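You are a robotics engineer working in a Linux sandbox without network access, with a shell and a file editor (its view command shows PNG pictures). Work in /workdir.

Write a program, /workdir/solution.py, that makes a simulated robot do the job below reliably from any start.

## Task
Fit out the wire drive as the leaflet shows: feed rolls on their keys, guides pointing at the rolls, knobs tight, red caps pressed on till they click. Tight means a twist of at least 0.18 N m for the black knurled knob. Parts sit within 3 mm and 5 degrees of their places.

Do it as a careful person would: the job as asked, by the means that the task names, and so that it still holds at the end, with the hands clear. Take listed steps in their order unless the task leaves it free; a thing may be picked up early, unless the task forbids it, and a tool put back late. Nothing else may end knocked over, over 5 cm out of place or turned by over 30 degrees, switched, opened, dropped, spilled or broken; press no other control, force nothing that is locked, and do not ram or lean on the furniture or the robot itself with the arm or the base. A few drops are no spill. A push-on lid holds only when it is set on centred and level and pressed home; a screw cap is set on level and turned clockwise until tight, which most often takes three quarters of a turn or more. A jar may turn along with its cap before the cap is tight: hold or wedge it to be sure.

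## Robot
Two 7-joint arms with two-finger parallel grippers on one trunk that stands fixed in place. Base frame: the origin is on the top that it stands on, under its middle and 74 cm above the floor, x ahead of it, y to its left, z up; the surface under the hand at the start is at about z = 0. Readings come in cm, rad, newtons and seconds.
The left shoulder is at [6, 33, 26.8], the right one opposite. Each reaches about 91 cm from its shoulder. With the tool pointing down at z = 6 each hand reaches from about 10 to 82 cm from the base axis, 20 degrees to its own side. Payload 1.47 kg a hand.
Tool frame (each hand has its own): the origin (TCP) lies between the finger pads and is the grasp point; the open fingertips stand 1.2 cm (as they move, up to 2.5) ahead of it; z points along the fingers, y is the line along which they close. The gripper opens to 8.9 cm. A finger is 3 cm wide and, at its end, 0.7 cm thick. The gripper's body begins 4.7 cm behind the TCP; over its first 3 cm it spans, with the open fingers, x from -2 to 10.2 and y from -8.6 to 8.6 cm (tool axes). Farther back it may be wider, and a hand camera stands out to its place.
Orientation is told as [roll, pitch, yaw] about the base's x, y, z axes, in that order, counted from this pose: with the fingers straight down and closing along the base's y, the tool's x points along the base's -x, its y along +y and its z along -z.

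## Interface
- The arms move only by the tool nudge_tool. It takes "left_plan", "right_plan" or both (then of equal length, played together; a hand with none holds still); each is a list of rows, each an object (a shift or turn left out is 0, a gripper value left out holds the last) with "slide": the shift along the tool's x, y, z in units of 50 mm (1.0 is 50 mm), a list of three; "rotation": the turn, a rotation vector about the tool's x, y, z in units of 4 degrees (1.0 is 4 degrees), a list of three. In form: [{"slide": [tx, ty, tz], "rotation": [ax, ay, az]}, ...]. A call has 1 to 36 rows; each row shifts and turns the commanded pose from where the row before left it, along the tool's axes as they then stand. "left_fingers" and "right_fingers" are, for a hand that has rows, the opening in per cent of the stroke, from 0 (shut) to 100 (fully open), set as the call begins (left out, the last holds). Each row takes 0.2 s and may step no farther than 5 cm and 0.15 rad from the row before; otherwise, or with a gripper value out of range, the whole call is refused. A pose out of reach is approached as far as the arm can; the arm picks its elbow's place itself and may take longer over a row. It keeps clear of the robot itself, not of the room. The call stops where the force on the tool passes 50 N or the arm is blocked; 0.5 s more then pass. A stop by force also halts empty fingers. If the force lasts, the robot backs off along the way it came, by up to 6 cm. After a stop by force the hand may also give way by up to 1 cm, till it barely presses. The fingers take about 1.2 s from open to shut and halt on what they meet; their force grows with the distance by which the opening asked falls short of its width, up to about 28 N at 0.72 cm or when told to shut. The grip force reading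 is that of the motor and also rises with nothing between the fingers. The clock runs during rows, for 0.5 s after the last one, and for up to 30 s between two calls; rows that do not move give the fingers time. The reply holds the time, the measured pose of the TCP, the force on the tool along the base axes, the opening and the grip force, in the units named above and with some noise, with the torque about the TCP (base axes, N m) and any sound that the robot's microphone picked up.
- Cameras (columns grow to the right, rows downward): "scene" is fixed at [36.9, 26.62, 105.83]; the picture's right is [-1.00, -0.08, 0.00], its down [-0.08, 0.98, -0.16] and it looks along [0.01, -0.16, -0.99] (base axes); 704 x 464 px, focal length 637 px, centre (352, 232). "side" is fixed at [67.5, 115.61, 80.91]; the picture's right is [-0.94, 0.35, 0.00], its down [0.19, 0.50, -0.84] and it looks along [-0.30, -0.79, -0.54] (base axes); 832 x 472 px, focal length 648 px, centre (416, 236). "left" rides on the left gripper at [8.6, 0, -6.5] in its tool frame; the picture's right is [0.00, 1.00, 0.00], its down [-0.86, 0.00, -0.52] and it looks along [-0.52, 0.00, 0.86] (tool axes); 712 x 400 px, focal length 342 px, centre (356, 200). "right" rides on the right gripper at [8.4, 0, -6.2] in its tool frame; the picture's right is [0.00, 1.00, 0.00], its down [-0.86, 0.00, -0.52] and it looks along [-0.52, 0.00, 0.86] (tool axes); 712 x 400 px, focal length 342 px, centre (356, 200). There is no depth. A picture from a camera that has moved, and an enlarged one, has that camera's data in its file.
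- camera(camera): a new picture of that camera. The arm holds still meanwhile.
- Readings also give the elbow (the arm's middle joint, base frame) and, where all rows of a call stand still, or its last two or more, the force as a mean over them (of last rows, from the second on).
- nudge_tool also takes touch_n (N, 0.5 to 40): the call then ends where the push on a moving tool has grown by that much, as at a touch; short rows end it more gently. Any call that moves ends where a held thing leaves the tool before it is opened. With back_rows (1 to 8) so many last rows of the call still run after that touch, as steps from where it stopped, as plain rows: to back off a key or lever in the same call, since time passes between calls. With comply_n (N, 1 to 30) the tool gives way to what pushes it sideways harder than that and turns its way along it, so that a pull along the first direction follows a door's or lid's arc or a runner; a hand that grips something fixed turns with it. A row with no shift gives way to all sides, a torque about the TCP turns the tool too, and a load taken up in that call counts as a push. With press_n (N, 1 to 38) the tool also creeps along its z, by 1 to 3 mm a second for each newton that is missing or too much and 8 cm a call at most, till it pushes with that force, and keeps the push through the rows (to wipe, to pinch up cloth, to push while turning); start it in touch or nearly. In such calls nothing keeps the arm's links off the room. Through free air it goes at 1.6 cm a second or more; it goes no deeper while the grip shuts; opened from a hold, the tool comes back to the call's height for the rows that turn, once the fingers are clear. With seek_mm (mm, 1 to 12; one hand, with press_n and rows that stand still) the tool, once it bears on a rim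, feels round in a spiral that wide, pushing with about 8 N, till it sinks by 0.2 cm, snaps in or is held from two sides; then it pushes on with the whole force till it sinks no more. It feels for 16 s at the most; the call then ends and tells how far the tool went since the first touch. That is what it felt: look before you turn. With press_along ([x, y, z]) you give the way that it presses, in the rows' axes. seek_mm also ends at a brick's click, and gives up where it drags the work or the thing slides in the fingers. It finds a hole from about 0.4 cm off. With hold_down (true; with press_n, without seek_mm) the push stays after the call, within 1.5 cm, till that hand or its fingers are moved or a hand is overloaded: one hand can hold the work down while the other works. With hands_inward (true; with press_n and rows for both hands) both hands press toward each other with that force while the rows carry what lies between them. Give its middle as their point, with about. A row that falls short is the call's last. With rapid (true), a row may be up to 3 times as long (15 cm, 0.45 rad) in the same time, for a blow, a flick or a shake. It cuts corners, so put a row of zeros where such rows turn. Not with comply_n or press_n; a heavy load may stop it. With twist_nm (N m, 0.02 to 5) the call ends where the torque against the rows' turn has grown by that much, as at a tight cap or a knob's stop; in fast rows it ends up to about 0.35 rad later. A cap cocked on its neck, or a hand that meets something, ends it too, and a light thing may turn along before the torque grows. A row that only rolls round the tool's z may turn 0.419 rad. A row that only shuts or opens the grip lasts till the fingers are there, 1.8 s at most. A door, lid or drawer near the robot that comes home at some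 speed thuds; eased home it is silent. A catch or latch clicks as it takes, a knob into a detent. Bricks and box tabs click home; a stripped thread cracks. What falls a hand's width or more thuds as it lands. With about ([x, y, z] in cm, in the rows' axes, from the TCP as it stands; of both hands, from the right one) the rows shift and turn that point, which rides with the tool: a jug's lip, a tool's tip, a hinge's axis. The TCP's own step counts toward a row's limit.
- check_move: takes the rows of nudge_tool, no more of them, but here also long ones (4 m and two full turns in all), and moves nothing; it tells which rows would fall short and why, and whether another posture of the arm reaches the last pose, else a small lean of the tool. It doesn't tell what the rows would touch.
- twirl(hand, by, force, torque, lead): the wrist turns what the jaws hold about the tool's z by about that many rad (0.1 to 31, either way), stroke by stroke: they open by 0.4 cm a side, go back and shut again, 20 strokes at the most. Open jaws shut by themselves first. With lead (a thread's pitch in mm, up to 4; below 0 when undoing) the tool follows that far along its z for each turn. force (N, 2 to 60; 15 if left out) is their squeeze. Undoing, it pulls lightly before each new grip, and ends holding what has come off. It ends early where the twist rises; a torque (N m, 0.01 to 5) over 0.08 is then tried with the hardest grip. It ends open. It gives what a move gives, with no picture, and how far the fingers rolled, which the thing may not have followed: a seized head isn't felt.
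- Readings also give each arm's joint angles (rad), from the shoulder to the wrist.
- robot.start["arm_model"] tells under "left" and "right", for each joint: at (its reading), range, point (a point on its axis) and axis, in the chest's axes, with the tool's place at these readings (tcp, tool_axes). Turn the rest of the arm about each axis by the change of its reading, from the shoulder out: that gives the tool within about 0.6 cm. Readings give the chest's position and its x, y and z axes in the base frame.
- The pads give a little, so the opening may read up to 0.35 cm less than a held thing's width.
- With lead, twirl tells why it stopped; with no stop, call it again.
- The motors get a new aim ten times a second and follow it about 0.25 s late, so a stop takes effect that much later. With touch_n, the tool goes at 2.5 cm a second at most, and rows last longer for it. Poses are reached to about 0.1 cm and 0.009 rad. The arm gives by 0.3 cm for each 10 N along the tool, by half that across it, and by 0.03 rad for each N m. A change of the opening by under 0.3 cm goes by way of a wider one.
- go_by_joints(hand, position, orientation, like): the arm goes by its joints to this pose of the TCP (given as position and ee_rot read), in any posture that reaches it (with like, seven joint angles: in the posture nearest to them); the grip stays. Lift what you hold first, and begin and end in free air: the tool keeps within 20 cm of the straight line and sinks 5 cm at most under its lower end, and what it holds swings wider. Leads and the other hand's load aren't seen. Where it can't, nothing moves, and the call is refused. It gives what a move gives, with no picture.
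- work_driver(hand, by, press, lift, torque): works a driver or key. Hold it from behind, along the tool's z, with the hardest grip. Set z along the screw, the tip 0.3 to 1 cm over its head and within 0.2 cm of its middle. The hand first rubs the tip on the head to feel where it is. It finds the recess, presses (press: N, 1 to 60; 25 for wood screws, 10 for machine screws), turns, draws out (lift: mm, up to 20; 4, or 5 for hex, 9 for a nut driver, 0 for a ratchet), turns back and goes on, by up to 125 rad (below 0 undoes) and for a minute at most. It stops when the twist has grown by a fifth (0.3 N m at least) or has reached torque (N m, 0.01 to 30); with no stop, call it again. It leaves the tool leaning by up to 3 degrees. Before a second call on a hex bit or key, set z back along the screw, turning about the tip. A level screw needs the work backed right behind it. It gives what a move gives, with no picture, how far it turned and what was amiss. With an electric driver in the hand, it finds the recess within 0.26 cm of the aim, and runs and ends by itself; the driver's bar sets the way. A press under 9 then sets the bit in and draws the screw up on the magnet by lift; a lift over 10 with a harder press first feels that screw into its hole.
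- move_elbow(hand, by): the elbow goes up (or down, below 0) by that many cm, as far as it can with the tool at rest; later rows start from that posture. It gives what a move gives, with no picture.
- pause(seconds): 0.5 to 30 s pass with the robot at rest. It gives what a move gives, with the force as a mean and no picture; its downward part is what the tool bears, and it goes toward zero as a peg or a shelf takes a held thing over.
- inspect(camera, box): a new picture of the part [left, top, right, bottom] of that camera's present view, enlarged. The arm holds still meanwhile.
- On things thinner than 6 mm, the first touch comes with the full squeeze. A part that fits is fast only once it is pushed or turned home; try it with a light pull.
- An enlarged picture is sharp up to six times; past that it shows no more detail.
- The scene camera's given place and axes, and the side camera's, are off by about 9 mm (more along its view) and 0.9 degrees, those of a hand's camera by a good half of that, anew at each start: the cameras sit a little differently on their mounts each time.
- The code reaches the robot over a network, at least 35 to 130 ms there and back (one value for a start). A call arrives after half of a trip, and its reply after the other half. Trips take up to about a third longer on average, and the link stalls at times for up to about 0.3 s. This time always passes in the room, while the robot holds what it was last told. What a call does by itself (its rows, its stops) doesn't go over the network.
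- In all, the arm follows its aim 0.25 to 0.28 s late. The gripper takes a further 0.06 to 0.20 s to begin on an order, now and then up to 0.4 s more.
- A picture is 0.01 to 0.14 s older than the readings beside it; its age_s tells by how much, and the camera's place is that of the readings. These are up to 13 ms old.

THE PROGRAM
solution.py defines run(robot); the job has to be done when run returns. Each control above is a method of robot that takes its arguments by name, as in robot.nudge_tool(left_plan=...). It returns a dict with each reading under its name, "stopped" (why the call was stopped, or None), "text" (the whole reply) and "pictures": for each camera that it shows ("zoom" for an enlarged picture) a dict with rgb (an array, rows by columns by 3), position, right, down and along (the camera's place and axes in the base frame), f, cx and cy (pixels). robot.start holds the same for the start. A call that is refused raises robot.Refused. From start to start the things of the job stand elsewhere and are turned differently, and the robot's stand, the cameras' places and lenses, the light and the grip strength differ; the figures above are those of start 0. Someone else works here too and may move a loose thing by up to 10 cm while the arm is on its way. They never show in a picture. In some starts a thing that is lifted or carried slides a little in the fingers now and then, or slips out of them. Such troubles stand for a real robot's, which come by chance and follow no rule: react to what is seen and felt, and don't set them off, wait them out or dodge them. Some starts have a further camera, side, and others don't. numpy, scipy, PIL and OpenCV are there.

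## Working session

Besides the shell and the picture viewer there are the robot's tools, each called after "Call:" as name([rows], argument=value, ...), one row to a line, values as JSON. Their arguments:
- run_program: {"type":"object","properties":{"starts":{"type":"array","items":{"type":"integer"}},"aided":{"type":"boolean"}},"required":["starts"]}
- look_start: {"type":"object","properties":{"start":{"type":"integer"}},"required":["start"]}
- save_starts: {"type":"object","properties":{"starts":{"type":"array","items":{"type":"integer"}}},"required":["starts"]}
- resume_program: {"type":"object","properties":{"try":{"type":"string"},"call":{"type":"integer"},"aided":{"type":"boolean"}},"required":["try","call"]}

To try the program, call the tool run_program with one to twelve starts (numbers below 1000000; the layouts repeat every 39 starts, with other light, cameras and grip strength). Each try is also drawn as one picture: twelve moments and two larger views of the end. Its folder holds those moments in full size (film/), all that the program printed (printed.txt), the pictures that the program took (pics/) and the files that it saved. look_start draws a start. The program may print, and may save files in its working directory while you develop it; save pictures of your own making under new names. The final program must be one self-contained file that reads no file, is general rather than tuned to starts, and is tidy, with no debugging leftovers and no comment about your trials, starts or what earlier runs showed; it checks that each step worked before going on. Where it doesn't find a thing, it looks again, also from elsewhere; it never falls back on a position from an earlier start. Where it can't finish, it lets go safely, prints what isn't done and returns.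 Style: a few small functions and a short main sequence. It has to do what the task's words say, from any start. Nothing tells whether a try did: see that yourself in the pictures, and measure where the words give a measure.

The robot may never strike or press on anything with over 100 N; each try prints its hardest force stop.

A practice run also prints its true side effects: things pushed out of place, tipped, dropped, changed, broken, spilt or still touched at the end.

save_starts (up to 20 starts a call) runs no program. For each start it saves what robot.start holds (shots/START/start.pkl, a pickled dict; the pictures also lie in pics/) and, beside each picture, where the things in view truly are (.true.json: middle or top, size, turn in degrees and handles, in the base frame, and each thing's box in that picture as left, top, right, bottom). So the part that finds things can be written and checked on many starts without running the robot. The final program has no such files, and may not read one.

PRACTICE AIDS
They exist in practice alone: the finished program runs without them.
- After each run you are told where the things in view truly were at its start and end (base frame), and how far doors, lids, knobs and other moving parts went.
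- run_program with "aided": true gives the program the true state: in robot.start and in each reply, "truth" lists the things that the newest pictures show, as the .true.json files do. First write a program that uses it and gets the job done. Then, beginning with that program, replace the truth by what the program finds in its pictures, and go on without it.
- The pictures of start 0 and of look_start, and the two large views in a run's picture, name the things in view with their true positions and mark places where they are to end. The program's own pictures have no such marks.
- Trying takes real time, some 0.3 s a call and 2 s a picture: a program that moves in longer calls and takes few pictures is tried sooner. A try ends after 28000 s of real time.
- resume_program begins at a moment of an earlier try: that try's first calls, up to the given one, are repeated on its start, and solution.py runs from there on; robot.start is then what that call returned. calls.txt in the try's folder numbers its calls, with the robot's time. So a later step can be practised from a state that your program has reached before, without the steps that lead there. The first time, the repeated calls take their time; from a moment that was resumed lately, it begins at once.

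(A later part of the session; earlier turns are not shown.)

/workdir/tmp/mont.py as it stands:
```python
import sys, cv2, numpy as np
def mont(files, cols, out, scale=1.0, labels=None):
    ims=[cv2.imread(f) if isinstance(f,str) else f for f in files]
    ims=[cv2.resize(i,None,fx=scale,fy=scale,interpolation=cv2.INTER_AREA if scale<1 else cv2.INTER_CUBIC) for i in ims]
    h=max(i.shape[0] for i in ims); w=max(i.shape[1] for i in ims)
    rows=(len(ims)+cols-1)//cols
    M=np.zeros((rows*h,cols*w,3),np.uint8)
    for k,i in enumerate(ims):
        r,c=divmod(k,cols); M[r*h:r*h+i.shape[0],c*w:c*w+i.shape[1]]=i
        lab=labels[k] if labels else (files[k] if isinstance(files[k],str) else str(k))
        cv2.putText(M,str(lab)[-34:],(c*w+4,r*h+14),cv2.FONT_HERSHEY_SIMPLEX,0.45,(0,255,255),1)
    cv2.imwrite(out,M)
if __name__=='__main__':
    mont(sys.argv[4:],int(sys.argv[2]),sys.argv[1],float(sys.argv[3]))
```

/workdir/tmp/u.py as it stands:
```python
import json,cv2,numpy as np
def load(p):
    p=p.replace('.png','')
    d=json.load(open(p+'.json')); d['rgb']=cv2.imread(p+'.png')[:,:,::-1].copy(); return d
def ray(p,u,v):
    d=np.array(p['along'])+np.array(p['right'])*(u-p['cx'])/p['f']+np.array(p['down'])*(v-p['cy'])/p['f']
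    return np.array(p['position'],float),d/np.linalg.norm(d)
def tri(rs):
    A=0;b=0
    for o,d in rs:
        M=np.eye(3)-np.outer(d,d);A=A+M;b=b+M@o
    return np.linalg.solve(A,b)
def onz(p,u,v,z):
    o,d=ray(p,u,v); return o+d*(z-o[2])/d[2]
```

```bash
cd /workdir; head -32 runs/005_start0/printed.txt | cut -c1-400; P=runs/005_start0/pics; ls $P | grep png | tr '\n' ' '; ls runs/005_start0; python3 tmp/mont.py tmp/m1.png 3 0.9 $(ls $P/*.png | grep -v 000_)
```

```text
move left [33.9 16.  21.2] err [-0.16  0.04 -0.05] [0.11 0.   0.11] t 2.2 None F [0.1, 0.0, 0.2] w 8.88 q [-0.738, -1.051, 0.993, 2.473, 0.817, 1.473, 2.953] []
time: 2.2
left_position: [33.74, 16.04, 21.15]
left_ee_rot: [0.002, 0.0, 0.002]
left_force: [0.1, 0.0, 0.2]
left_wrist_torque: [-0.01, 0.01, 0.03]
left_width: 8.88
left_finger_force: 0.0
left_joint angles: [-0.738, -1.051, 0.993, 2.473, 0.817, 1.473, 2.953]
left_elbow: [-8.69, 13.55, 43.84]
right_position: [46.27, -1.04, 32.95]
right_ee_rot: [0.0, 0.0, 0.0]
right_force: [0.2, 0.9, -0.8]
right_wrist_torque: [-0.02, 0.01, 0.0]
right_width: 8.86
right_finger_force: 0.1
right_joint angles: [0.473, 0.126, 0.215, 1.602, -0.026, 1.417, -2.452]
right_elbow: [13.2, -27.96, 55.27]
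left joints allow a turn about the tool's z of: [6.283, -0.175]
chest position: [0.01, -0.02, 26.81]
chest axes: [[1.0, 0.0, 0.0], [0.0, 1.0, 0.0], [0.0, 0.0, 1.0]]
dict_keys(['stopped', 'text', 'time', 'left_position', 'left_ee_rot', 'left_force', 'left_wrist_torque', 'left_width', 'left_finger_force', 'left_joint angles', 'left_elbow', 'right_position', 'right_ee_rot', 'right_force', 'right_wrist_torque', 'right_width', 'right_finger_force', 'right_joint angles', 'right_elbow', "left joints allow a turn about the tool's z of", 'chest position', 'chest axes'
taken dict_keys(['stopped', 'text', 'taken', 'pictures'])
move left [35.99 13.85 15.2 ] err [ 0.1   -0.118  0.01 ] [-0.28  0.13 -0.4 ] t 4.0 None F [1.0, 1.2, 0.2] w 8.88 q [-0.735, -0.801, 1.194, 2.496, 0.819, 1.168, 2.253] []
move left [33.2  16.72 15.2 ] err [0.217 0.043 0.   ] [ 0.04 -0.2   0.23] t 4.9 None F [0.2, -0.2, 0.3] w 8.88 q [-0.618, -0.885, 1.068, 2.618, 0.813, 1.197, 2.218] []
move left [33.84 14.   15.2 ] err [-0.182 -0.001  0.01 ] [ 0.    0.11 -0.06] t 6.7 None F [0.4, 0.0, 0.8] w 8.88 q [-0.508, -0.707, 1.051, 2.58, 0.693, 1.082, 1.585] []
move left [32.57 14.51 15.2 ] err [-0.037  0.031  0.04 ] [-0.09  0.08  0.06] t 8.4 None F [0.9, -0.2, -0.6] w 8.88 q [-0.34, -0.644, 0.915, 2.63, 0.59, 1.028, 0.972] []
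move left [38.08 11.7  23.2 ] err [ 0.03  -0.026 -0.06 ] [ 0.44 -0.29  0.11] t 11.2 None F [-0.1, 0.4, -0.5] w 8.88 q [-0.785, -0.799, 1.103, 2.271, 0.705, 1.363, 2.332] []
move left [35.9 16.  15.2] err [ 0.03 -0.1  -0.08] [-0.11 -0.    0.11] t 13.1 None F [0.1, 0.7, 0.0] w 8.88 q [-0.834, -1.0, 1.196, 2.517, 0.946, 1.311, 2.906] []
move left [35.43 17.29 15.2 ] err [ 0.28  -0.858 -0.01 ] [  0.     0.   -26.13] t 14.3 None F [0.4, 0.3, 0.8] w 8.88 q [-0.906, -1.166, 1.196, 2.515, 1.038, 1.449, 3.063] []
move left [33.9 16.  15.2] err [-0.04  0.04 -0.03] [-0.2   0.21 -0.06] t 16.6 None F [-0.2, 0.0, -0.5] w 8.88 q [-0.735, -1.007, 1.14, 2.576, 0.923, 1.311, 2.135] []
80 7.1 0.0 18.7
000_left.png 000_right.png 000_scene.png 000_side.png 002_left.png 004_left.png 006_left.png 009_left.png 011_left.png 013_left.png 016_left.png 018_left.png 022_left.png 024_left.png 026_left.png 029_left.png 031_left.png 032_zoom.png calls.txt
film
film.png
left_log.json
pics
printed.txt
solution.py
```

View /workdir/tmp/m1.png

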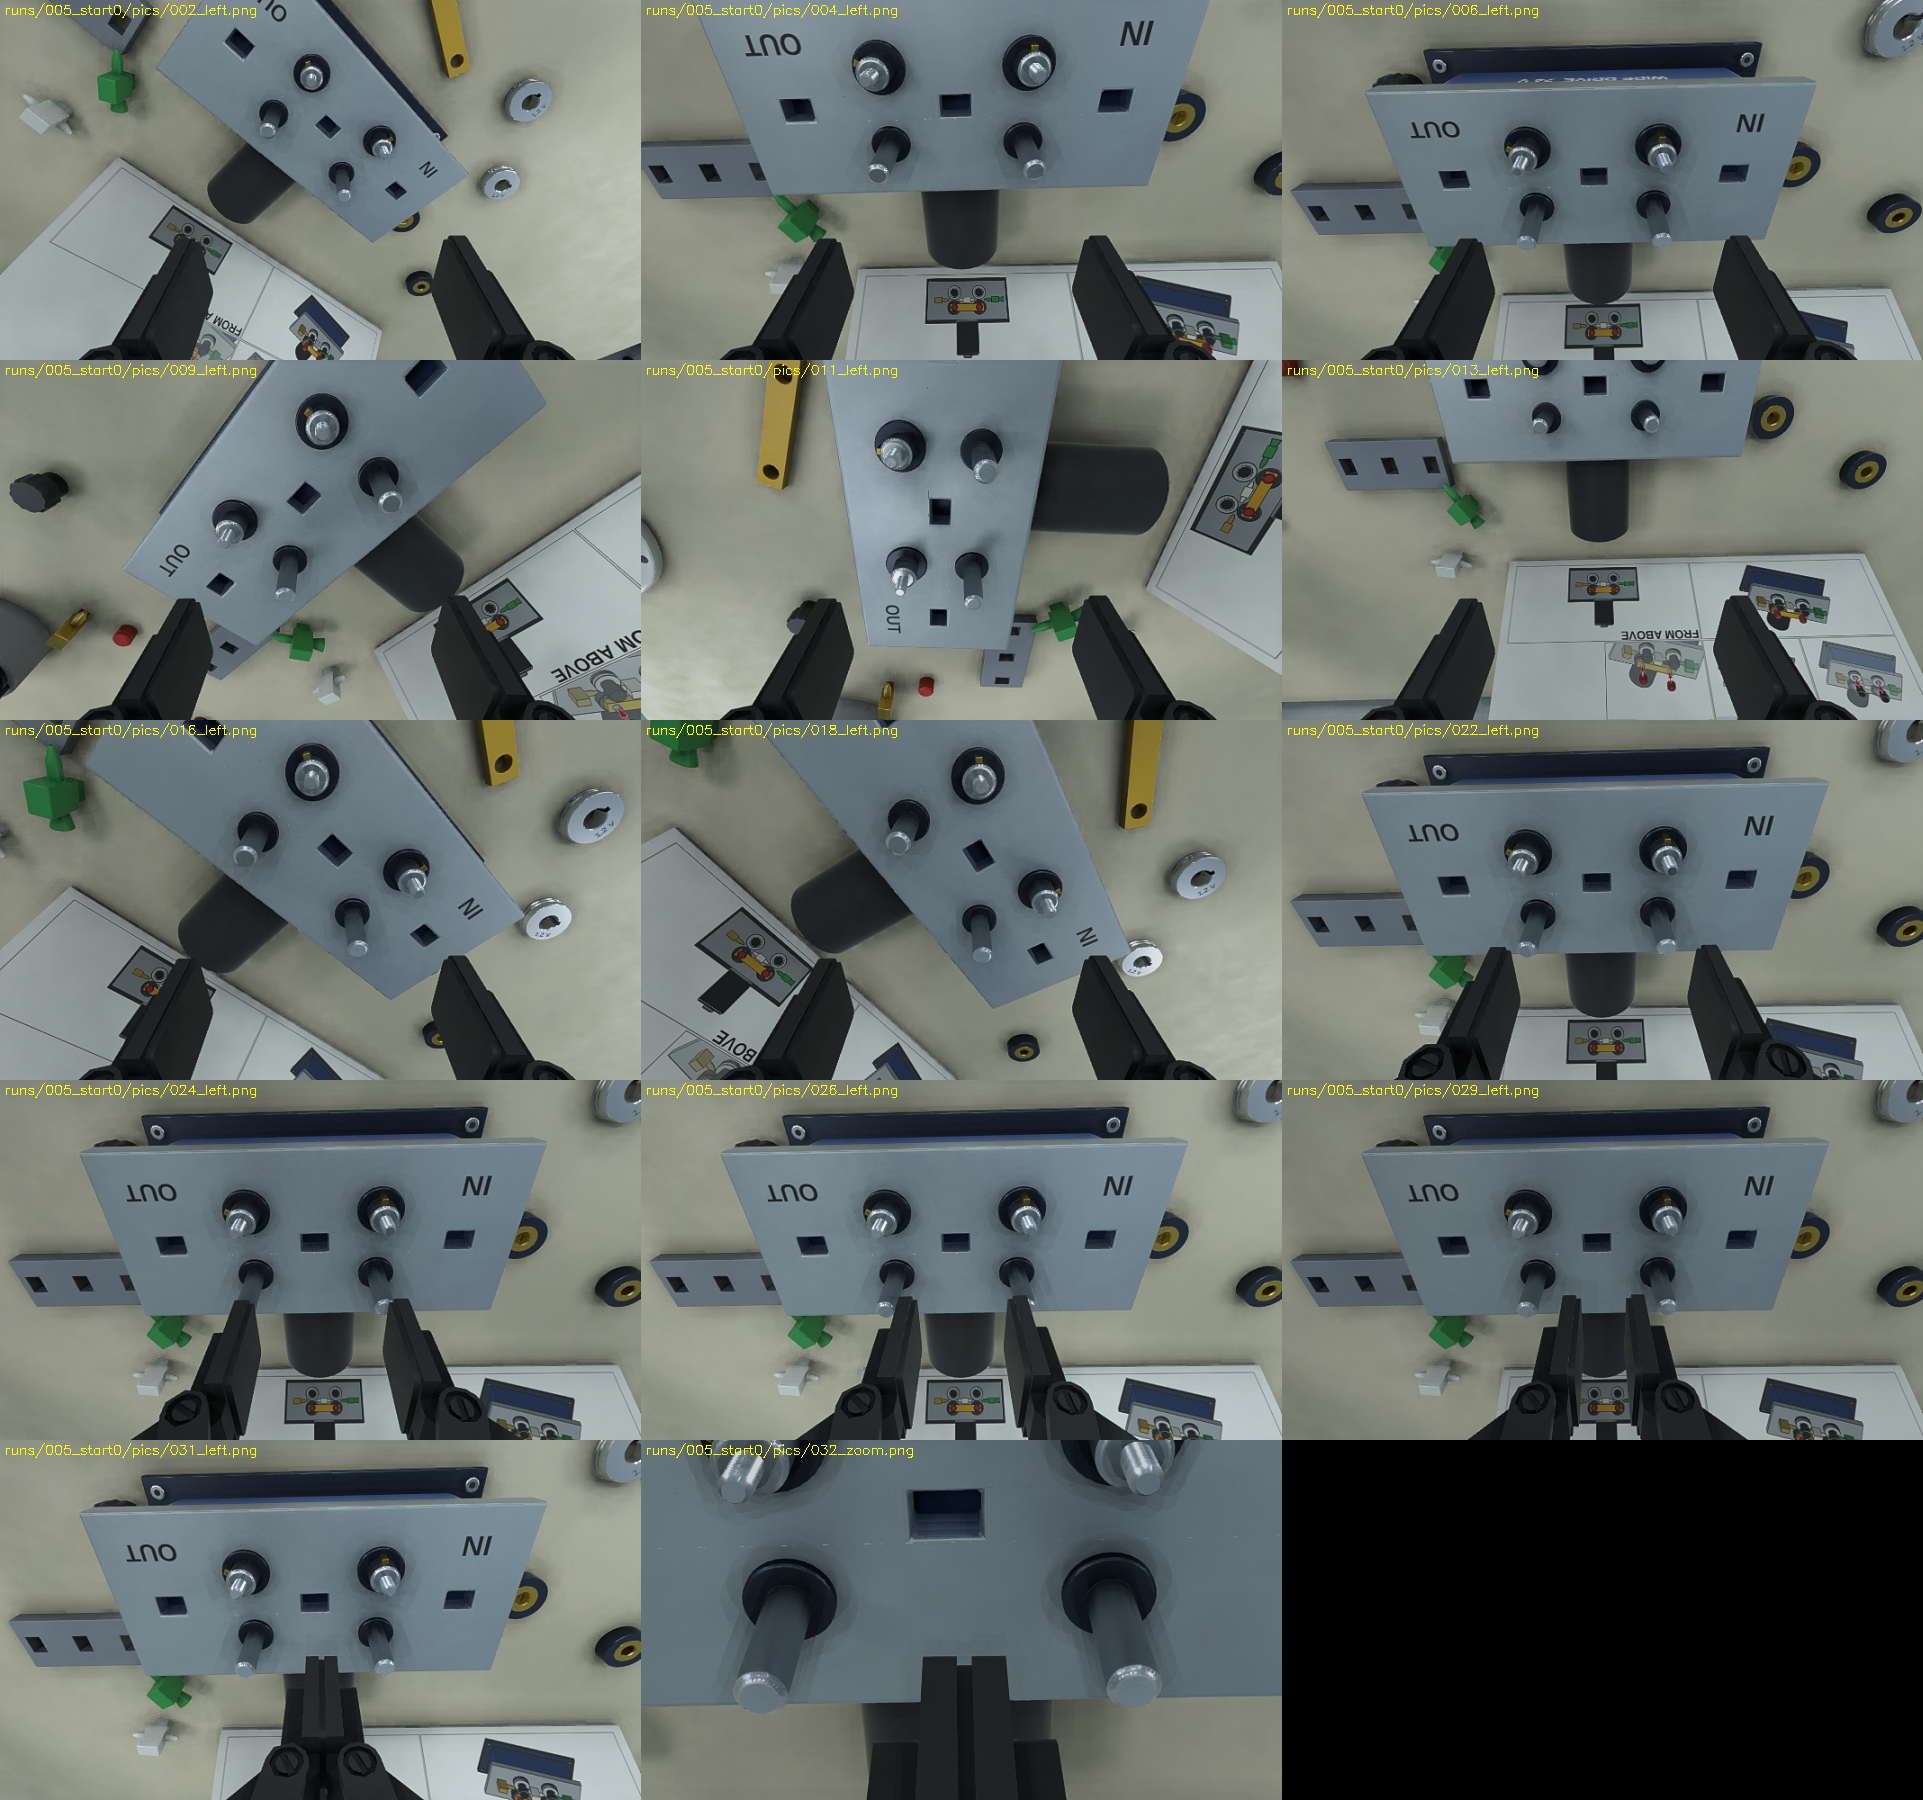

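```bash
cd /workdir; cat >> tmp/u.py <<'E'
from scipy.spatial.transform import Rotation as Rot
from scipy.optimize import least_squares
from scipy import ndimage as ndi
import glob
def loadrun(run,hand):
    log=json.load(open(f'{run}/{hand}_log.json'))
    fs=[f for f in sorted(glob.glob(f'{run}/pics/*.png')) if '000_' not in f]
    pics=[load(f) for f in fs]
    out=[]
    for f,p in zip(fs,pics):
        for l in log:
            if np.allclose(l['position'],p['position'],atol=0.011) and abs(l['f']-p['f'])<.1 and abs(l['cx']-p['cx'])<.1 and abs(l['age_s']-p['age_s'])<1e-3:
                p['p']=np.array(l['p']);p['R']=np.array(l['R']);p['w']=l['w'];p['file']=f;out.append(p);break
    return out
def cam(p,c=np.zeros(6)):
    A=np.array([p['right'],p['down'],p['along']]).T
    return np.array(p['position'])+A@c[:3], A@Rot.from_rotvec(c[3:6]).as_matrix()
def proj(p,P,c=np.zeros(6)):
    o,A=cam(p,c); q=(P-o)@A
    return q[...,:2]/q[...,2:]*p['f']+[p['cx'],p['cy']]
def fix(p,c):
    o,A=cam(p,c); return dict(p,position=o,right=A[:,0],down=A[:,1],along=A[:,2])
E
cat > tmp/cal.py <<'E'
import sys; sys.path.insert(0,'tmp')
from u import *
from mont import mont
pics=loadrun('runs/005_start0','left')
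for p in pics:
    A=np.array([p['right'],p['down'],p['along']]).T
    print(p['file'][-12:],(p['R'].T@(np.array(p['position'])-p['p'])).round(3),(p['R'].T@A[:,2]).round(4),(p['R'].T@A[:,0]).round(4))
pics=pics[:9]
names='dx dy dz rx ry rz x y z yaw sx shx shy px py rs hc ay ra fy Lx y0 y1 off'.split()
x=np.array([0,0,0,0,0,0,33.9,16,7.2,np.radians(-134.4),7.8,.6,.6,3.4,1.9,1.3,.3,1.9,1.1,0,10.8,-6,4,0.])
def circ(c,r,n=40):
    a=np.arange(n)*2*np.pi/n
    return np.c_[c[0]+r*np.cos(a),c[1]+r*np.sin(a),np.full(n,c[2])],np.c_[np.cos(a),np.sin(a),0*a]
def rect(x0,x1,y0,y1,z,n,m):
    P=[];N=[]
    for t in np.linspace(.15,.85,n): P+=[[x0+(x1-x0)*t,y0,z],[x0+(x1-x0)*t,y1,z]];N+=[[0,-1,0],[0,1,0]]
    for t in np.linspace(.15,.85,m): P+=[[x0,y0+(y1-y0)*t,z],[x1,y0+(y1-y0)*t,z]];N+=[[-1,0,0],[1,0,0]]
    return np.array(P,float),np.array(N,float)
def model(x,p):
    d=dict(zip(names,x))
    Rz=Rot.from_euler('z',d['yaw']).as_matrix();t=np.array([d['x'],d['y'],d['z']])
    o=Rz.T@(np.array(p['position'])-t)
    Ps=[];Ns=[]
    for s in (-1,0,1):
        P,N=rect(s*d['sx']-d['shx'],s*d['sx']+d['shx'],-d['shy'],d['shy'],0,8,8);Ps.append(P);Ns.append(N)
    for s in (-1,1):
        for y,r in((-d['py'],d['rs']),(d['ay'],d['ra'])):
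            P,N=circ([s*d['px'],y,0],r)
            P[:,2]=np.where(N@(o-[s*d['px'],y,0])>0,0,d['hc']) if 'fixed' not in p else np.where(p['fixed'][(s,y>0)],0,d['hc'])
            Ps.append(P);Ns.append(N)
    P=np.vstack(Ps);N=np.vstack(Ns)
    return P@Rz.T+t,N@Rz.T
def search(p,P,N,c,w):
    g=cv2.GaussianBlur(p['rgb'].astype(np.float32).mean(2),(0,0),.7)
    T=np.cross([0,0,1],N)
    a=proj(p,P,c);t=proj(p,P+.01*T,c)-a;n=np.c_[t[:,1],-t[:,0]];n/=np.linalg.norm(n,axis=1)[:,None]
    n*=np.sign(((proj(p,P+.01*N,c)-a)*n).sum(1))[:,None]
    s=np.arange(-w,w+.01,.25)
    q=a[:,None]+s[None,:,None]*n[:,None]
    v=ndi.map_coordinates(g,[q[...,1]-.5,q[...,0]-.5],order=1,cval=np.nan)
    G=np.gradient(ndi.gaussian_filter1d(v,2,axis=1),axis=1)*4
    ok=~np.isnan(G).any(1);G=np.nan_to_num(G)
    k=G.argmax(1);ok&=(G.max(1)>8)&(k>0)&(k<len(s)-1)
    return a+s[k][:,None]*n,n,ok
free=[0,1,2,3,4,5,6,7,8,9]
for it,w in enumerate([14,10,6,4,3,2.5,2.5]):
    if it==2: free+= [10,11,12,13,14,15,16,17,18]
    M=[search(p,*model(x,p),x[:6],w) for p in pics]
    def res(v):
        y=x.copy();y[free]=v
        return np.concatenate([((proj(p,model(y,p)[0],y[:6])-m)*n).sum(1)[ok] for p,(m,n,ok) in zip(pics,M)])
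    r=least_squares(res,x[free],loss='cauchy',f_scale=w/8);x[free]=r.x
    print(it,len(r.fun),np.median(abs(r.fun)).round(3),dict(zip(names,x.round(4).tolist())))
for p,(m,n,ok) in zip(pics,M):
    e=((proj(p,model(x,p)[0],x[:6])-m)*n).sum(1); ok=ok&(abs(e)<1.2)
    print(np.linalg.lstsq(n[ok],e[ok],rcond=None)[0].round(2),ok.sum())
ims=[]
for p in pics[1:5]:
    im=cv2.resize(p['rgb'][:,:,::-1],None,fx=2,fy=2)
    for u in proj(p,model(x,p)[0],x[:6]): cv2.circle(im,tuple((u*2).astype(int)),1,(0,0,255),-1)
    ims.append(im[:700,200:1200])
mont(ims,2,'tmp/m1.png',.8)
np.save('tmp/x0.npy',x)
E
python3 tmp/cal.py
```

```text
002_left.png [ 8.56  0.   -6.46] [-5.180e-01  1.000e-04  8.554e-01] [-0.0016  1.     -0.0011]
004_left.png [ 8.617  0.036 -6.488] [-0.5167  0.0023  0.8561] [ 0.001  1.    -0.002]
006_left.png [ 8.622  0.034 -6.427] [-0.5169  0.0012  0.8559] [-0.      1.0001 -0.0015]
009_left.png [ 8.656  0.056 -6.46 ] [-0.5164  0.0012  0.8564] [ 1.0000e-04  1.0001e+00 -1.2000e-03]
011_left.png [ 8.66   0.065 -6.467] [-0.5157 -0.      0.8568] [9.0000e-04 1.0001e+00 5.0000e-04]
013_left.png [ 8.555  0.063 -6.433] [-5.176e-01 -2.000e-04  8.556e-01] [-1.e-03  1.e+00 -3.e-04]
016_left.png [ 8.58e+00  4.00e-03 -6.46e+00] [-0.517  0.001  0.856] [-0.0011  1.     -0.0018]
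018_left.png [ 8.557 -0.013 -6.46 ] [-5.180e-01  8.000e-04  8.554e-01] [-3.0e-04  1.0e+00 -1.1e-03]
022_left.png [ 8.593  0.043 -6.47 ] [-0.5173  0.0016  0.8558] [-5.e-04  1.e+00 -2.e-03]
024_left.png [ 8.593  0.043 -6.48 ] [-0.5173  0.0016  0.8558] [-5.e-04  1.e+00 -2.e-03]
026_left.png [ 8.593  0.043 -6.47 ] [-0.5174  0.0015  0.8557] [-5.e-04  1.e+00 -2.e-03]
029_left.png [ 8.593  0.043 -6.47 ] [-0.5174  0.0015  0.8557] [-5.e-04  1.e+00 -2.e-03]
031_left.png [ 8.593  0.043 -6.48 ] [-0.5173  0.0014  0.8557] [-5.0e-04  1.0e+00 -1.9e-03]
032_zoom.png [ 8.593  0.043 -6.48 ] [-0.5173  0.0014  0.8557] [-5.0e-04  1.0e+00 -1.9e-03]
0 931 6.196 {'dx': -0.5189, 'dy': 17.5522, 'dz': -29.9411, 'rx': -0.0175, 'ry': 0.0143, 'rz': 0.0729, 'x': 33.7298, 'y': 16.1149, 'z': 41.3915, 'yaw': -2.3405, 'sx': 7.8, 'shx': 0.6, 'shy': 0.6, 'px': 3.4, 'py': 1.9, 'rs': 1.3, 'hc': 0.3, 'ay': 1.9, 'ra': 1.1, 'fy': 0.0, 'Lx': 10.8, 'y0': -6.0, 'y1': 4.0, 'off': 0.0}
1 1140 3.15 {'dx': 0.642, 'dy': -2.3065, 'dz': 2.7684, 'rx': -0.0094, 'ry': -0.0415, 'rz': 0.0235, 'x': 33.3758, 'y': 16.4145, 'z': 2.965, 'yaw': -2.3323, 'sx': 7.8, 'shx': 0.6, 'shy': 0.6, 'px': 3.4, 'py': 1.9, 'rs': 1.3, 'hc': 0.3, 'ay': 1.9, 'ra': 1.1, 'fy': 0.0, 'Lx': 10.8, 'y0': -6.0, 'y1': 4.0, 'off': 0.0}
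2 1250 0.444 {'dx': -0.0391, 'dy': 0.0805, 'dz': -0.9914, 'rx': -0.001, 'ry': 0.0012, 'rz': 0.0088, 'x': 32.9772, 'y': 16.6263, 'z': 7.6594, 'yaw': -2.3485, 'sx': 7.8433, 'shx': 0.7526, 'shy': 0.5624, 'px': 3.4255, 'py': 1.9111, 'rs': 1.1755, 'hc': 0.2691, 'ay': 1.9247, 'ra': 0.9725, 'fy': 0.0, 'Lx': 10.8, 'y0': -6.0, 'y1': 4.0, 'off': 0.0}
3 2023 0.227 {'dx': -0.0726, 'dy': 0.925, 'dz': -2.29, 'rx': 0.0004, 'ry': 0.0031, 'rz': 0.0073, 'x': 32.942, 'y': 16.6489, 'z': 9.2775, 'yaw': -2.353, 'sx': 7.802, 'shx': 0.7564, 'shy': 0.5628, 'px': 3.4112, 'py': 1.895, 'rs': 1.1864, 'hc': 0.2793, 'ay': 1.9174, 'ra': 0.9792, 'fy': 0.0, 'Lx': 10.8, 'y0': -6.0, 'y1': 4.0, 'off': 0.0}
4 2006 0.243 {'dx': -0.0701, 'dy': 0.8744, 'dz': -2.2041, 'rx': 0.0004, 'ry': 0.003, 'rz': 0.0073, 'x': 32.9419, 'y': 16.6487, 'z': 9.179, 'yaw': -2.3531, 'sx': 7.8, 'shx': 0.7568, 'shy': 0.5618, 'px': 3.4108, 'py': 1.8949, 'rs': 1.1872, 'hc': 0.2807, 'ay': 1.9169, 'ra': 0.9796, 'fy': 0.0, 'Lx': 10.8, 'y0': -6.0, 'y1': 4.0, 'off': 0.0}
5 2002 0.246 {'dx': -0.0728, 'dy': 0.9136, 'dz': -2.2667, 'rx': 0.0004, 'ry': 0.0031, 'rz': 0.0073, 'x': 32.9428, 'y': 16.6483, 'z': 9.2557, 'yaw': -2.3531, 'sx': 7.7987, 'shx': 0.7568, 'shy': 0.5616, 'px': 3.4102, 'py': 1.8953, 'rs': 1.1871, 'hc': 0.2794, 'ay': 1.9161, 'ra': 0.9796, 'fy': 0.0, 'Lx': 10.8, 'y0': -6.0, 'y1': 4.0, 'off': 0.0}
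6 2003 0.25 {'dx': -0.0723, 'dy': 0.9089, 'dz': -2.2611, 'rx': 0.0004, 'ry': 0.0031, 'rz': 0.0074, 'x': 32.9424, 'y': 16.6484, 'z': 9.2463, 'yaw': -2.3532, 'sx': 7.8, 'shx': 0.7569, 'shy': 0.5618, 'px': 3.4106, 'py': 1.8954, 'rs': 1.1873, 'hc': 0.2792, 'ay': 1.9167, 'ra': 0.98, 'fy': 0.0, 'Lx': 10.8, 'y0': -6.0, 'y1': 4.0, 'off': 0.0}
[ 0.11 -0.06] 236
[-0.01  0.38] 240
[-0.18  0.47] 223
[0.03 0.11] 226
[-0.24 -0.4 ] 202
[-0.02 -0.08] 190
[ 0.23 -0.05] 224
[-0.18 -0.24] 210
[ 0.02 -0.23] 226
```

```bash
cd /workdir; python3 - <<'E'
s=open('tmp/cal.py').read()
s=s.replace("for p in pics:\n    A=np.array([p['right'],p['down'],p['along']]).T\n    print(p['file'][-12:],(p['R'].T@(np.array(p['position'])-p['p'])).round(3),(p['R'].T@A[:,2]).round(4),(p['R'].T@A[:,0]).round(4))",
"""import sys
for p in pics:
    if sys.argv[1]=='tool':
        p['position']=p['p']+p['R']@[8.56,0,-6.46];p['right']=p['R']@[0,1,0];p['along']=p['R']@[-.518,0,.8554];p['down']=p['R']@[-.8554,0,-.518]""")
s=s.replace("33.9,16,7.2,np.radians(-134.4),7.8,.6,.6,3.4,1.9,1.3,.3,1.9,1.1","32.94,16.65,7.0,-2.353,7.8,.75,.56,3.4,1.9,1.19,.28,1.9,.98").replace("free=[0,1,2,3,4,5,6,7,8,9]","free=[0,1,2,3,4,5,6,7,9]").replace("[14,10,6,4,3,2.5,2.5]","[6,4,3,2.5,2.5]").replace("pics=pics[:9]","pics=pics[:13]")
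s=s.replace("    print(it,","    if it==4: print(it,")
open('tmp/cal.py','w').write(s)
E
python3 tmp/cal.py tool; python3 tmp/cal.py cam; grep move runs/005_start0/printed.txt | cut -c1-90
```

```text
4 2914 0.248 {'dx': -0.0696, 'dy': -0.4116, 'dz': -0.3586, 'rx': -0.0033, 'ry': 0.0035, 'rz': 0.0049, 'x': 32.8511, 'y': 16.6357, 'z': 7.0, 'yaw': -2.3494, 'sx': 7.779, 'shx': 0.7562, 'shy': 0.5609, 'px': 3.408, 'py': 1.8807, 'rs': 1.1875, 'hc': 0.2469, 'ay': 1.9288, 'ra': 0.9814, 'fy': 0.0, 'Lx': 10.8, 'y0': -6.0, 'y1': 4.0, 'off': 0.0}
[-0.15 -0.13] 235
[ 0.16 -0.03] 240
[-0.84 -0.35] 217
[-0.18 -0.06] 222
[ 0. -0.] 204
[-0.18  0.14] 191
[ 0.34 -0.38] 223
[-0.19  0.19] 208
[0.05 0.07] 226
[0.07 0.12] 226
[0.03 0.09] 226
[0.05 0.07] 224
[0.04 0.11] 226
4 2911 0.249 {'dx': -0.0692, 'dy': -0.2589, 'dz': -0.2916, 'rx': 0.0008, 'ry': 0.0033, 'rz': 0.0041, 'x': 32.9336, 'y': 16.6466, 'z': 7.0, 'yaw': -2.3496, 'sx': 7.7774, 'shx': 0.7555, 'shy': 0.5586, 'px': 3.4034, 'py': 1.8791, 'rs': 1.184, 'hc': 0.2616, 'ay': 1.9218, 'ra': 0.9774, 'fy': 0.0, 'Lx': 10.8, 'y0': -6.0, 'y1': 4.0, 'off': 0.0}
[-0.01 -0.04] 236
[0.12 0.31] 240
[-0.59  0.57] 212
[-0.05  0.29] 225
[-0.26 -0.23] 202
[-0.06 -0.18] 191
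[0.2  0.01] 223
[-0.26 -0.24] 209
[ 0.04 -0.05] 226
[ 0.05 -0.11] 225
[ 0.02 -0.03] 226
[ 0.03 -0.05] 224
[ 0.07 -0.14] 226
move left [33.9 16.  21.2] err [-0.16  0.04 -0.05] [0.11 0.   0.11] t 2.2 None F [0.1, 0.0
move left [35.99 13.85 15.2 ] err [ 0.1   -0.118  0.01 ] [-0.28  0.13 -0.4 ] t 4.0 None F 
move left [33.2  16.72 15.2 ] err [0.217 0.043 0.   ] [ 0.04 -0.2   0.23] t 4.9 None F [0.
move left [33.84 14.   15.2 ] err [-0.182 -0.001  0.01 ] [ 0.    0.11 -0.06] t 6.7 None F 
move left [32.57 14.51 15.2 ] err [-0.037  0.031  0.04 ] [-0.09  0.08  0.06] t 8.4 None F 
move left [38.08 11.7  23.2 ] err [ 0.03  -0.026 -0.06 ] [ 0.44 -0.29  0.11] t 11.2 None F
move left [35.9 16.  15.2] err [ 0.03 -0.1  -0.08] [-0.11 -0.    0.11] t 13.1 None F [0.1,
move left [35.43 17.29 15.2 ] err [ 0.28  -0.858 -0.01 ] [  0.     0.   -26.13] t 14.3 Non
move left [33.9 16.  15.2] err [-0.04  0.04 -0.03] [-0.2   0.21 -0.06] t 16.6 None F [-0.2
```

```bash
cd /workdir; cat > tmp/kin.py <<'E'
import numpy as np,pickle
from scipy.spatial.transform import Rotation as Rot
def mk(start,hand):
    m=start['arm_model'][hand]
    at=np.array(m['at']);P=np.array(m['point'])+start['chest position'];A=np.array(m['axis'])
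    T=np.array(m['tcp'])+start['chest position'];R=np.array(m['tool_axes']).T
    def fk(q):
        Rc=np.eye(3);t=np.zeros(3);pts=[];ax=[]
        for i in range(7):
            pts.append(Rc@P[i]+t);ax.append(Rc@A[i])
            Ri=Rot.from_rotvec(A[i]/np.linalg.norm(A[i])*(q[i]-at[i])).as_matrix()
            t=t+Rc@(P[i]-Ri@P[i]);Rc=Rc@Ri
        return Rc@T+t,Rc@R,np.array(pts),np.array(ax)
    return fk
if __name__=='__main__':
    np.set_printoptions(precision=2,suppress=True)
    d=pickle.load(open('shots/0/start.pkl','rb'))
    for h in('left','right'):
        fk=mk(d,h);p,R,pts,ax=fk(np.zeros(7));print(h,p,'\n',R,'\n',np.c_[pts,ax])
    fk=mk(d,'left')
    print(fk([-0.738, -1.051, 0.993, 2.473, 0.817, 1.473, 2.953])[0],[33.74, 16.04, 21.15])
    print(fk([-0.34, -0.644, 0.915, 2.63, 0.59, 1.028, 0.972])[0],[32.53,14.54,15.24])
    for s in (1,5,13):
        d=pickle.load(open(f'shots/{s}/start.pkl','rb'))
        for h in('left','right'):
            print(s,h,d[h+'_joint angles'],mk(d,h)(np.zeros(7))[0],mk(d,h)(np.zeros(7))[1][:,0])
E
python3 tmp/kin.py; python3 tmp/mont.py tmp/m1.png 2 1 runs/005_start0/film/*end* 2>/dev/null; ls runs/005_start0/film
```

```text
left [ -4.1   32.97 115.05] 
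 [[-1.  0. -0.]
 [-0. -1. -0.]
 [-0. -0.  1.]] 
 [[  6.01  32.98  26.81   0.     0.    -1.  ]
 [  6.01  32.98  26.81  -0.     1.     0.  ]
 [  6.01  32.98  56.11  -0.     0.    -1.  ]
 [ 11.26  32.98  56.11  -0.     1.    -0.  ]
 [  3.51  32.98  90.37   0.     0.    -1.  ]
 [  3.51  32.98  90.37  -0.     1.     0.  ]
 [ -4.1   32.98 100.07   0.     0.    -1.  ]]
right [ -4.09 -33.03 115.03] 
 [[-1.  0.  0.]
 [-0. -1. -0.]
 [ 0. -0.  1.]] 
 [[  6.01 -33.02  26.81   0.     0.     1.  ]
 [  6.01 -33.02  26.81  -0.     1.     0.  ]
 [  6.01 -33.01  56.12   0.    -0.     1.  ]
 [ 11.26 -33.02  56.11  -0.     1.     0.  ]
 [  3.52 -33.02  90.35   0.    -0.     1.  ]
 [  3.52 -33.02  90.35  -0.     1.     0.  ]
 [ -4.09 -33.03 100.05   0.    -0.     1.  ]]
[33.75 16.   21.17] [33.74, 16.04, 21.15]
[32.51 14.52 15.24] [32.53, 14.54, 15.24]
1 left [0.761, 0.332, 0.059, 1.422, -0.019, 1.388, -2.321] [ -4.11  33.   115.06] [-1. -0. -0.]
1 right [-1.079, -0.403, 0.394, 1.92, 0.15, 1.597, 2.435] [ -4.07 -32.99 115.07] [-1.  0.  0.]
5 left [0.66, 0.215, 0.079, 1.463, -0.016, 1.464, -2.403] [ -4.11  33.01 115.02] [-1.  0.  0.]
5 right [-0.969, -0.7, 0.494, 2.168, 0.311, 1.611, 2.574] [ -4.1  -32.99 115.03] [-1.  0. -0.]
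13 left [0.791, 0.077, 0.07, 1.705, -0.005, 1.36, -2.279] [ -4.1   33.   115.04] [-1. -0.  0.]
13 right [-1.531, -0.267, -0.017, 2.075, -0.005, 1.333, 1.595] [ -4.1  -33.01 115.04] [-1.  0. -0.]
00_0s.png
01_0s.png
02_7s.png
03_7s.png
04_13s.png
05_13s.png
06_19s.png
07_19s.png
08_26s.png
09_26s.png
10_28s.png
11_28s.png
```

```bash
cd /workdir; cat >> tmp/u.py <<'E'
def topview(p,c,yaw,half,step):
    hx,hy=(half,half) if np.isscalar(half) else half
    xs=np.arange(-hx,hx+1e-6,step);ys=np.arange(hy,-hy-1e-6,-step)
    X,Y=np.meshgrid(xs,ys);co,si=np.cos(yaw),np.sin(yaw)
    P=np.stack([c[0]+co*X-si*Y,c[1]+si*X+co*Y,np.full_like(X,c[2])],-1)
    uv=(proj(p,P)-.5).astype(np.float32)
    return cv2.remap(p['rgb'],uv[...,0],uv[...,1],cv2.INTER_LINEAR)
def grid(im,half,step,every=1):
    im=im.copy();hx,hy=(half,half) if np.isscalar(half) else half
    for g in np.arange(-int(hx//every)*every,hx,every):
        u=int(round((g+hx)/step));im[::4,u]=(255,0,0) if abs(g)>1e-6 else (255,255,0)
    for g in np.arange(-int(hy//every)*every,hy,every):
        v=int(round((hy-g)/step));im[min(v,im.shape[0]-1),::4]=(255,0,0) if abs(g)>1e-6 else (255,255,0)
    return im
E
python3 - <<'E'
import sys; sys.path.insert(0,'tmp')
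from u import *
from mont import mont
x=np.load('tmp/x0.npy');pics=loadrun('runs/005_start0','left')
a=fix(pics[8],x[:6]);b=fix(pics[4],x[:6])
mont([grid(topview(q,[x[6],x[7],z],x[9],(14,13),.04),(14,13),.04)[:,:,::-1] for q,z in((a,7),(a,.5),(b,7),(b,0))],2,'tmp/m1.png')
E
```

```text
(no output)
```

View /workdir/tmp/m1.png

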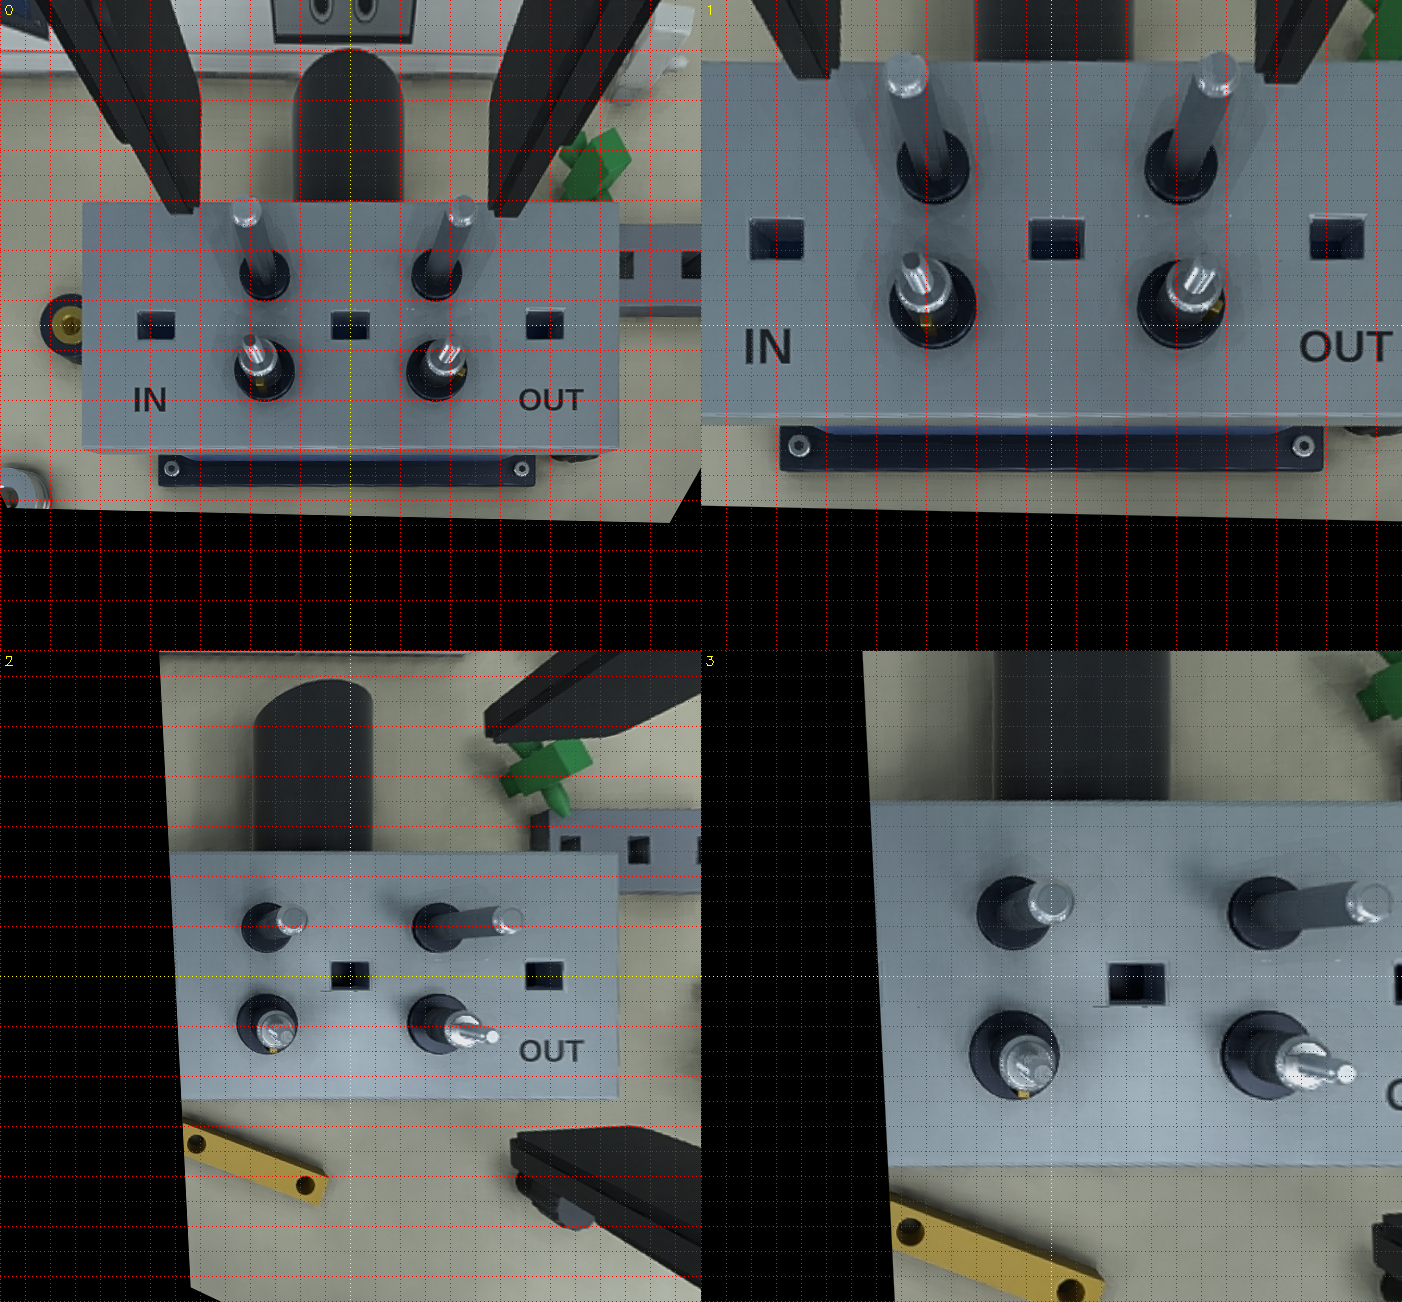

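```bash
cd /workdir; cat > tmp/drv.py <<'E'
import sys; sys.path.insert(0,'tmp')
from u import *
from mont import mont
import pickle,collections
sizes=collections.Counter()
for f in glob.glob('shots/*/pics/000_scene.true.json'):
    for t in json.load(open(f))['things']: sizes[(t['name'],tuple(t['size']))]+=1
print(sizes)
def template(step):
    X,Y=np.meshgrid(np.arange(-10,10.01,step),np.arange(4.4,-4.41,-step))
    T=np.ones_like(X)
    for s in(-1,0,1): T[(abs(X-7.8*s)<.75)&(abs(Y)<.56)]=0
    for y,r,ri in((-1.9,1.2,.6),(1.9,1.,.45)):
        d=np.hypot(abs(X)-3.4,Y-y);T[d<r]=0;T[d<ri]=.7
    return cv2.GaussianBlur(T.astype(np.float32),(0,0),.8)
def find(p):
    step=.25;T=template(step);best=(-1,)
    c=onz(p,p['cx'],p['cy'],7)
    for yaw in np.radians(np.arange(0,360,4)):
        g=np.log(topview(p,c,yaw,40,step).mean(2,dtype=np.float32)+8)
        m=cv2.matchTemplate(cv2.GaussianBlur(g,(0,0),.6),T,cv2.TM_CCOEFF_NORMED)
        v,u=np.unravel_index(m.argmax(),m.shape)
        x,y=-40+u*step+10,40-v*step-4.4
        pos=c+Rot.from_euler('z',yaw).apply([x,y,0])
        if m[v,u]>best[0]: best=(m[v,u],pos,yaw)
    return best
if __name__=='__main__':
    out={};ims=[]
    for s in range(39):
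        try: p=load(f'shots/{s}/pics/000_scene')
        except: continue
        sc,pos,yaw=find(p)
        a=topview(p,[*pos[:2],7],yaw,9,.25).mean(2)
        if a[2:12,30:42].mean()>a[-12:-2,30:42].mean(): yaw+=np.pi
        out[s]=(pos,yaw)
        L=[t for f in glob.glob(f'shots/{s}/pics/*.true.json') for t in json.load(open(f))['things'] if t['name']=='leaflet']
        rel=(Rot.from_euler('z',-yaw).apply(L[0]['centre']-pos)[:2].round(),round((L[0]['yaw']-np.degrees(yaw)+180)%360-180)) if L else None
        print(s,round(float(sc),2),pos[:2].round(1),round((np.degrees(yaw)+180)%360-180),'leaflet',rel,'r',np.hypot(pos[0]-6,pos[1]-33).round(),np.hypot(pos[0]-6,pos[1]+33).round())
        ims.append(topview(p,[*pos[:2],0],yaw,(44,30),.28)[:,:,::-1])
    pickle.dump(out,open('tmp/drives.pkl','wb'))
    mont(ims,6,'tmp/m1.png',1,labels=[str(s) for s in out])
E
time python3 tmp/drv.py
```

```text
Counter({('silver feed roll', (3.6, 3.6, 1.2)): 78, ('black pressure roll', (3.6, 3.6, 1.2)): 78, ('red axle cap', (1.8, 1.8, 1.5)): 78, ('black knurled knob', (2.6, 2.6, 2.6)): 77, ('yellow bridge', (9.2, 1.8, 1.0)): 39, ('green inlet guide', (5.2, 1.4, 3.6)): 39, ('white double guide', (4.4, 1.4, 3.6)): 39, ('brass outlet guide', (4.0, 1.4, 3.6)): 39, ('leaflet', (42.0, 19.3, 26.5)): 38})
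0 0.82 [34.2 16. ] -136 leaflet (array([-10.,  27.]), 1) r 33.0 56.0
1 0.83 [ 34.8 -16.1] -44 leaflet (array([ 3., 31.]), 3) r 57.0 33.0
2 0.86 [ 34.4 -22.9] -44 leaflet (array([-10.,  27.]), -10) r 63.0 30.0
3 0.86 [ 32.3 -17.6] -44 leaflet (array([-0., 29.]), -9) r 57.0 30.0
4 0.85 [30.2 24.4] -136 leaflet (array([-13.,  32.]), -4) r 26.0 62.0
5 0.82 [25.4 -9.4] -44 leaflet (array([13., 28.]), -11) r 47.0 31.0
6 0.85 [32.  16.8] -136 leaflet (array([-12.,  27.]), -4) r 31.0 56.0
7 0.83 [ 33.2 -20.7] -88 leaflet (array([-1., 31.]), -6) r 60.0 30.0
8 0.84 [ 29.5 -20.8] -92 leaflet (array([-0., 31.]), -1) r 59.0 26.0
9 0.84 [24.4 -9.7] -44 leaflet (array([11., 31.]), -15) r 46.0 30.0
10 0.85 [ 32.9 -24.2] -44 leaflet (array([-9., 32.]), 6) r 63.0 28.0
11 0.79 [34.2 16. ] -136 leaflet (array([-2., 27.]), 0) r 33.0 57.0
12 0.84 [ 30.  -25.7] -88 leaflet (array([14., 31.]), -16) r 63.0 25.0
13 0.81 [ 27.  -25.2] -92 leaflet (array([-1., 30.]), -8) r 62.0 22.0
14 0.82 [25.8 -9.5] -44 leaflet (array([ 8., 31.]), -4) r 47.0 31.0
15 0.81 [ 31.4 -20.6] -88 leaflet (array([-2., 27.]), -2) r 59.0 28.0
16 0.82 [ 32.4 -24.3] -44 leaflet (array([-1., 30.]), 0) r 63.0 28.0
17 0.77 [ 33.  -21.4] -44 leaflet (array([-9., 25.]), 7) r 61.0 29.0
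18 0.85 [32.4 24. ] -136 leaflet (array([-9., 27.]), 7) r 28.0 63.0
19 0.82 [ 32.  -23.2] -44 leaflet (array([-8., 30.]), -5) r 62.0 28.0
20 0.8 [ 35.8 -15.6] -44 leaflet (array([ 3., 26.]), -4) r 57.0 35.0
21 0.8 [ 27.6 -26. ] -92 leaflet (array([ 6., 36.]), -2) r 63.0 23.0
22 0.8 [ 24.9 -20.3] -88 leaflet (array([ 9., 33.]), -4) r 56.0 23.0
23 0.83 [ 31.5 -22.2] -44 leaflet (array([-9., 24.]), -4) r 61.0 28.0
24 0.8 [ 31.7 -24.1] -44 leaflet (array([ 2., 32.]), 1) r 63.0 27.0
25 0.86 [ 25.7 -20.3] -88 leaflet (array([14., 30.]), 4) r 57.0 23.0
26 0.83 [29.6 24.3] -136 leaflet (array([-10.,  33.]), 3) r 25.0 62.0
27 0.86 [ 32.2 -16.2] -44 leaflet (array([ 2., 33.]), 2) r 56.0 31.0
28 0.81 [ 32.2 -24.3] -92 leaflet None r 63.0 28.0
29 0.7 [ 31.6 -25.9] -92 leaflet (array([ 7., 26.]), 3) r 64.0 27.0
30 0.8 [33.7 16.6] -136 leaflet (array([-4., 32.]), -4) r 32.0 57.0
31 0.86 [ 28.  -10.8] -44 leaflet (array([-1., 29.]), -16) r 49.0 31.0
32 0.82 [32.  23.6] -136 leaflet (array([-6., 31.]), -6) r 28.0 62.0
33 0.8 [ 32.4 -23.1] -88 leaflet (array([-2., 22.]), -1) r 62.0 28.0
34 0.75 [ 31.1 -19.7] -92 leaflet (array([ 4., 25.]), 5) r 58.0 28.0
36 0.83 [ 31.4 -26. ] -88 leaflet (array([-9., 30.]), -2) r 64.0 26.0
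37 0.85 [ 30.9 -19.5] -92 leaflet (array([-2., 32.]), 2) r 58.0 28.0
38 0.84 [ 33.1 -25.1] -92 leaflet (array([ 7., 29.]), 6) r 64.0 28.0
real	2m3.230s
user	1m19.007s
sys	0m27.609s
```

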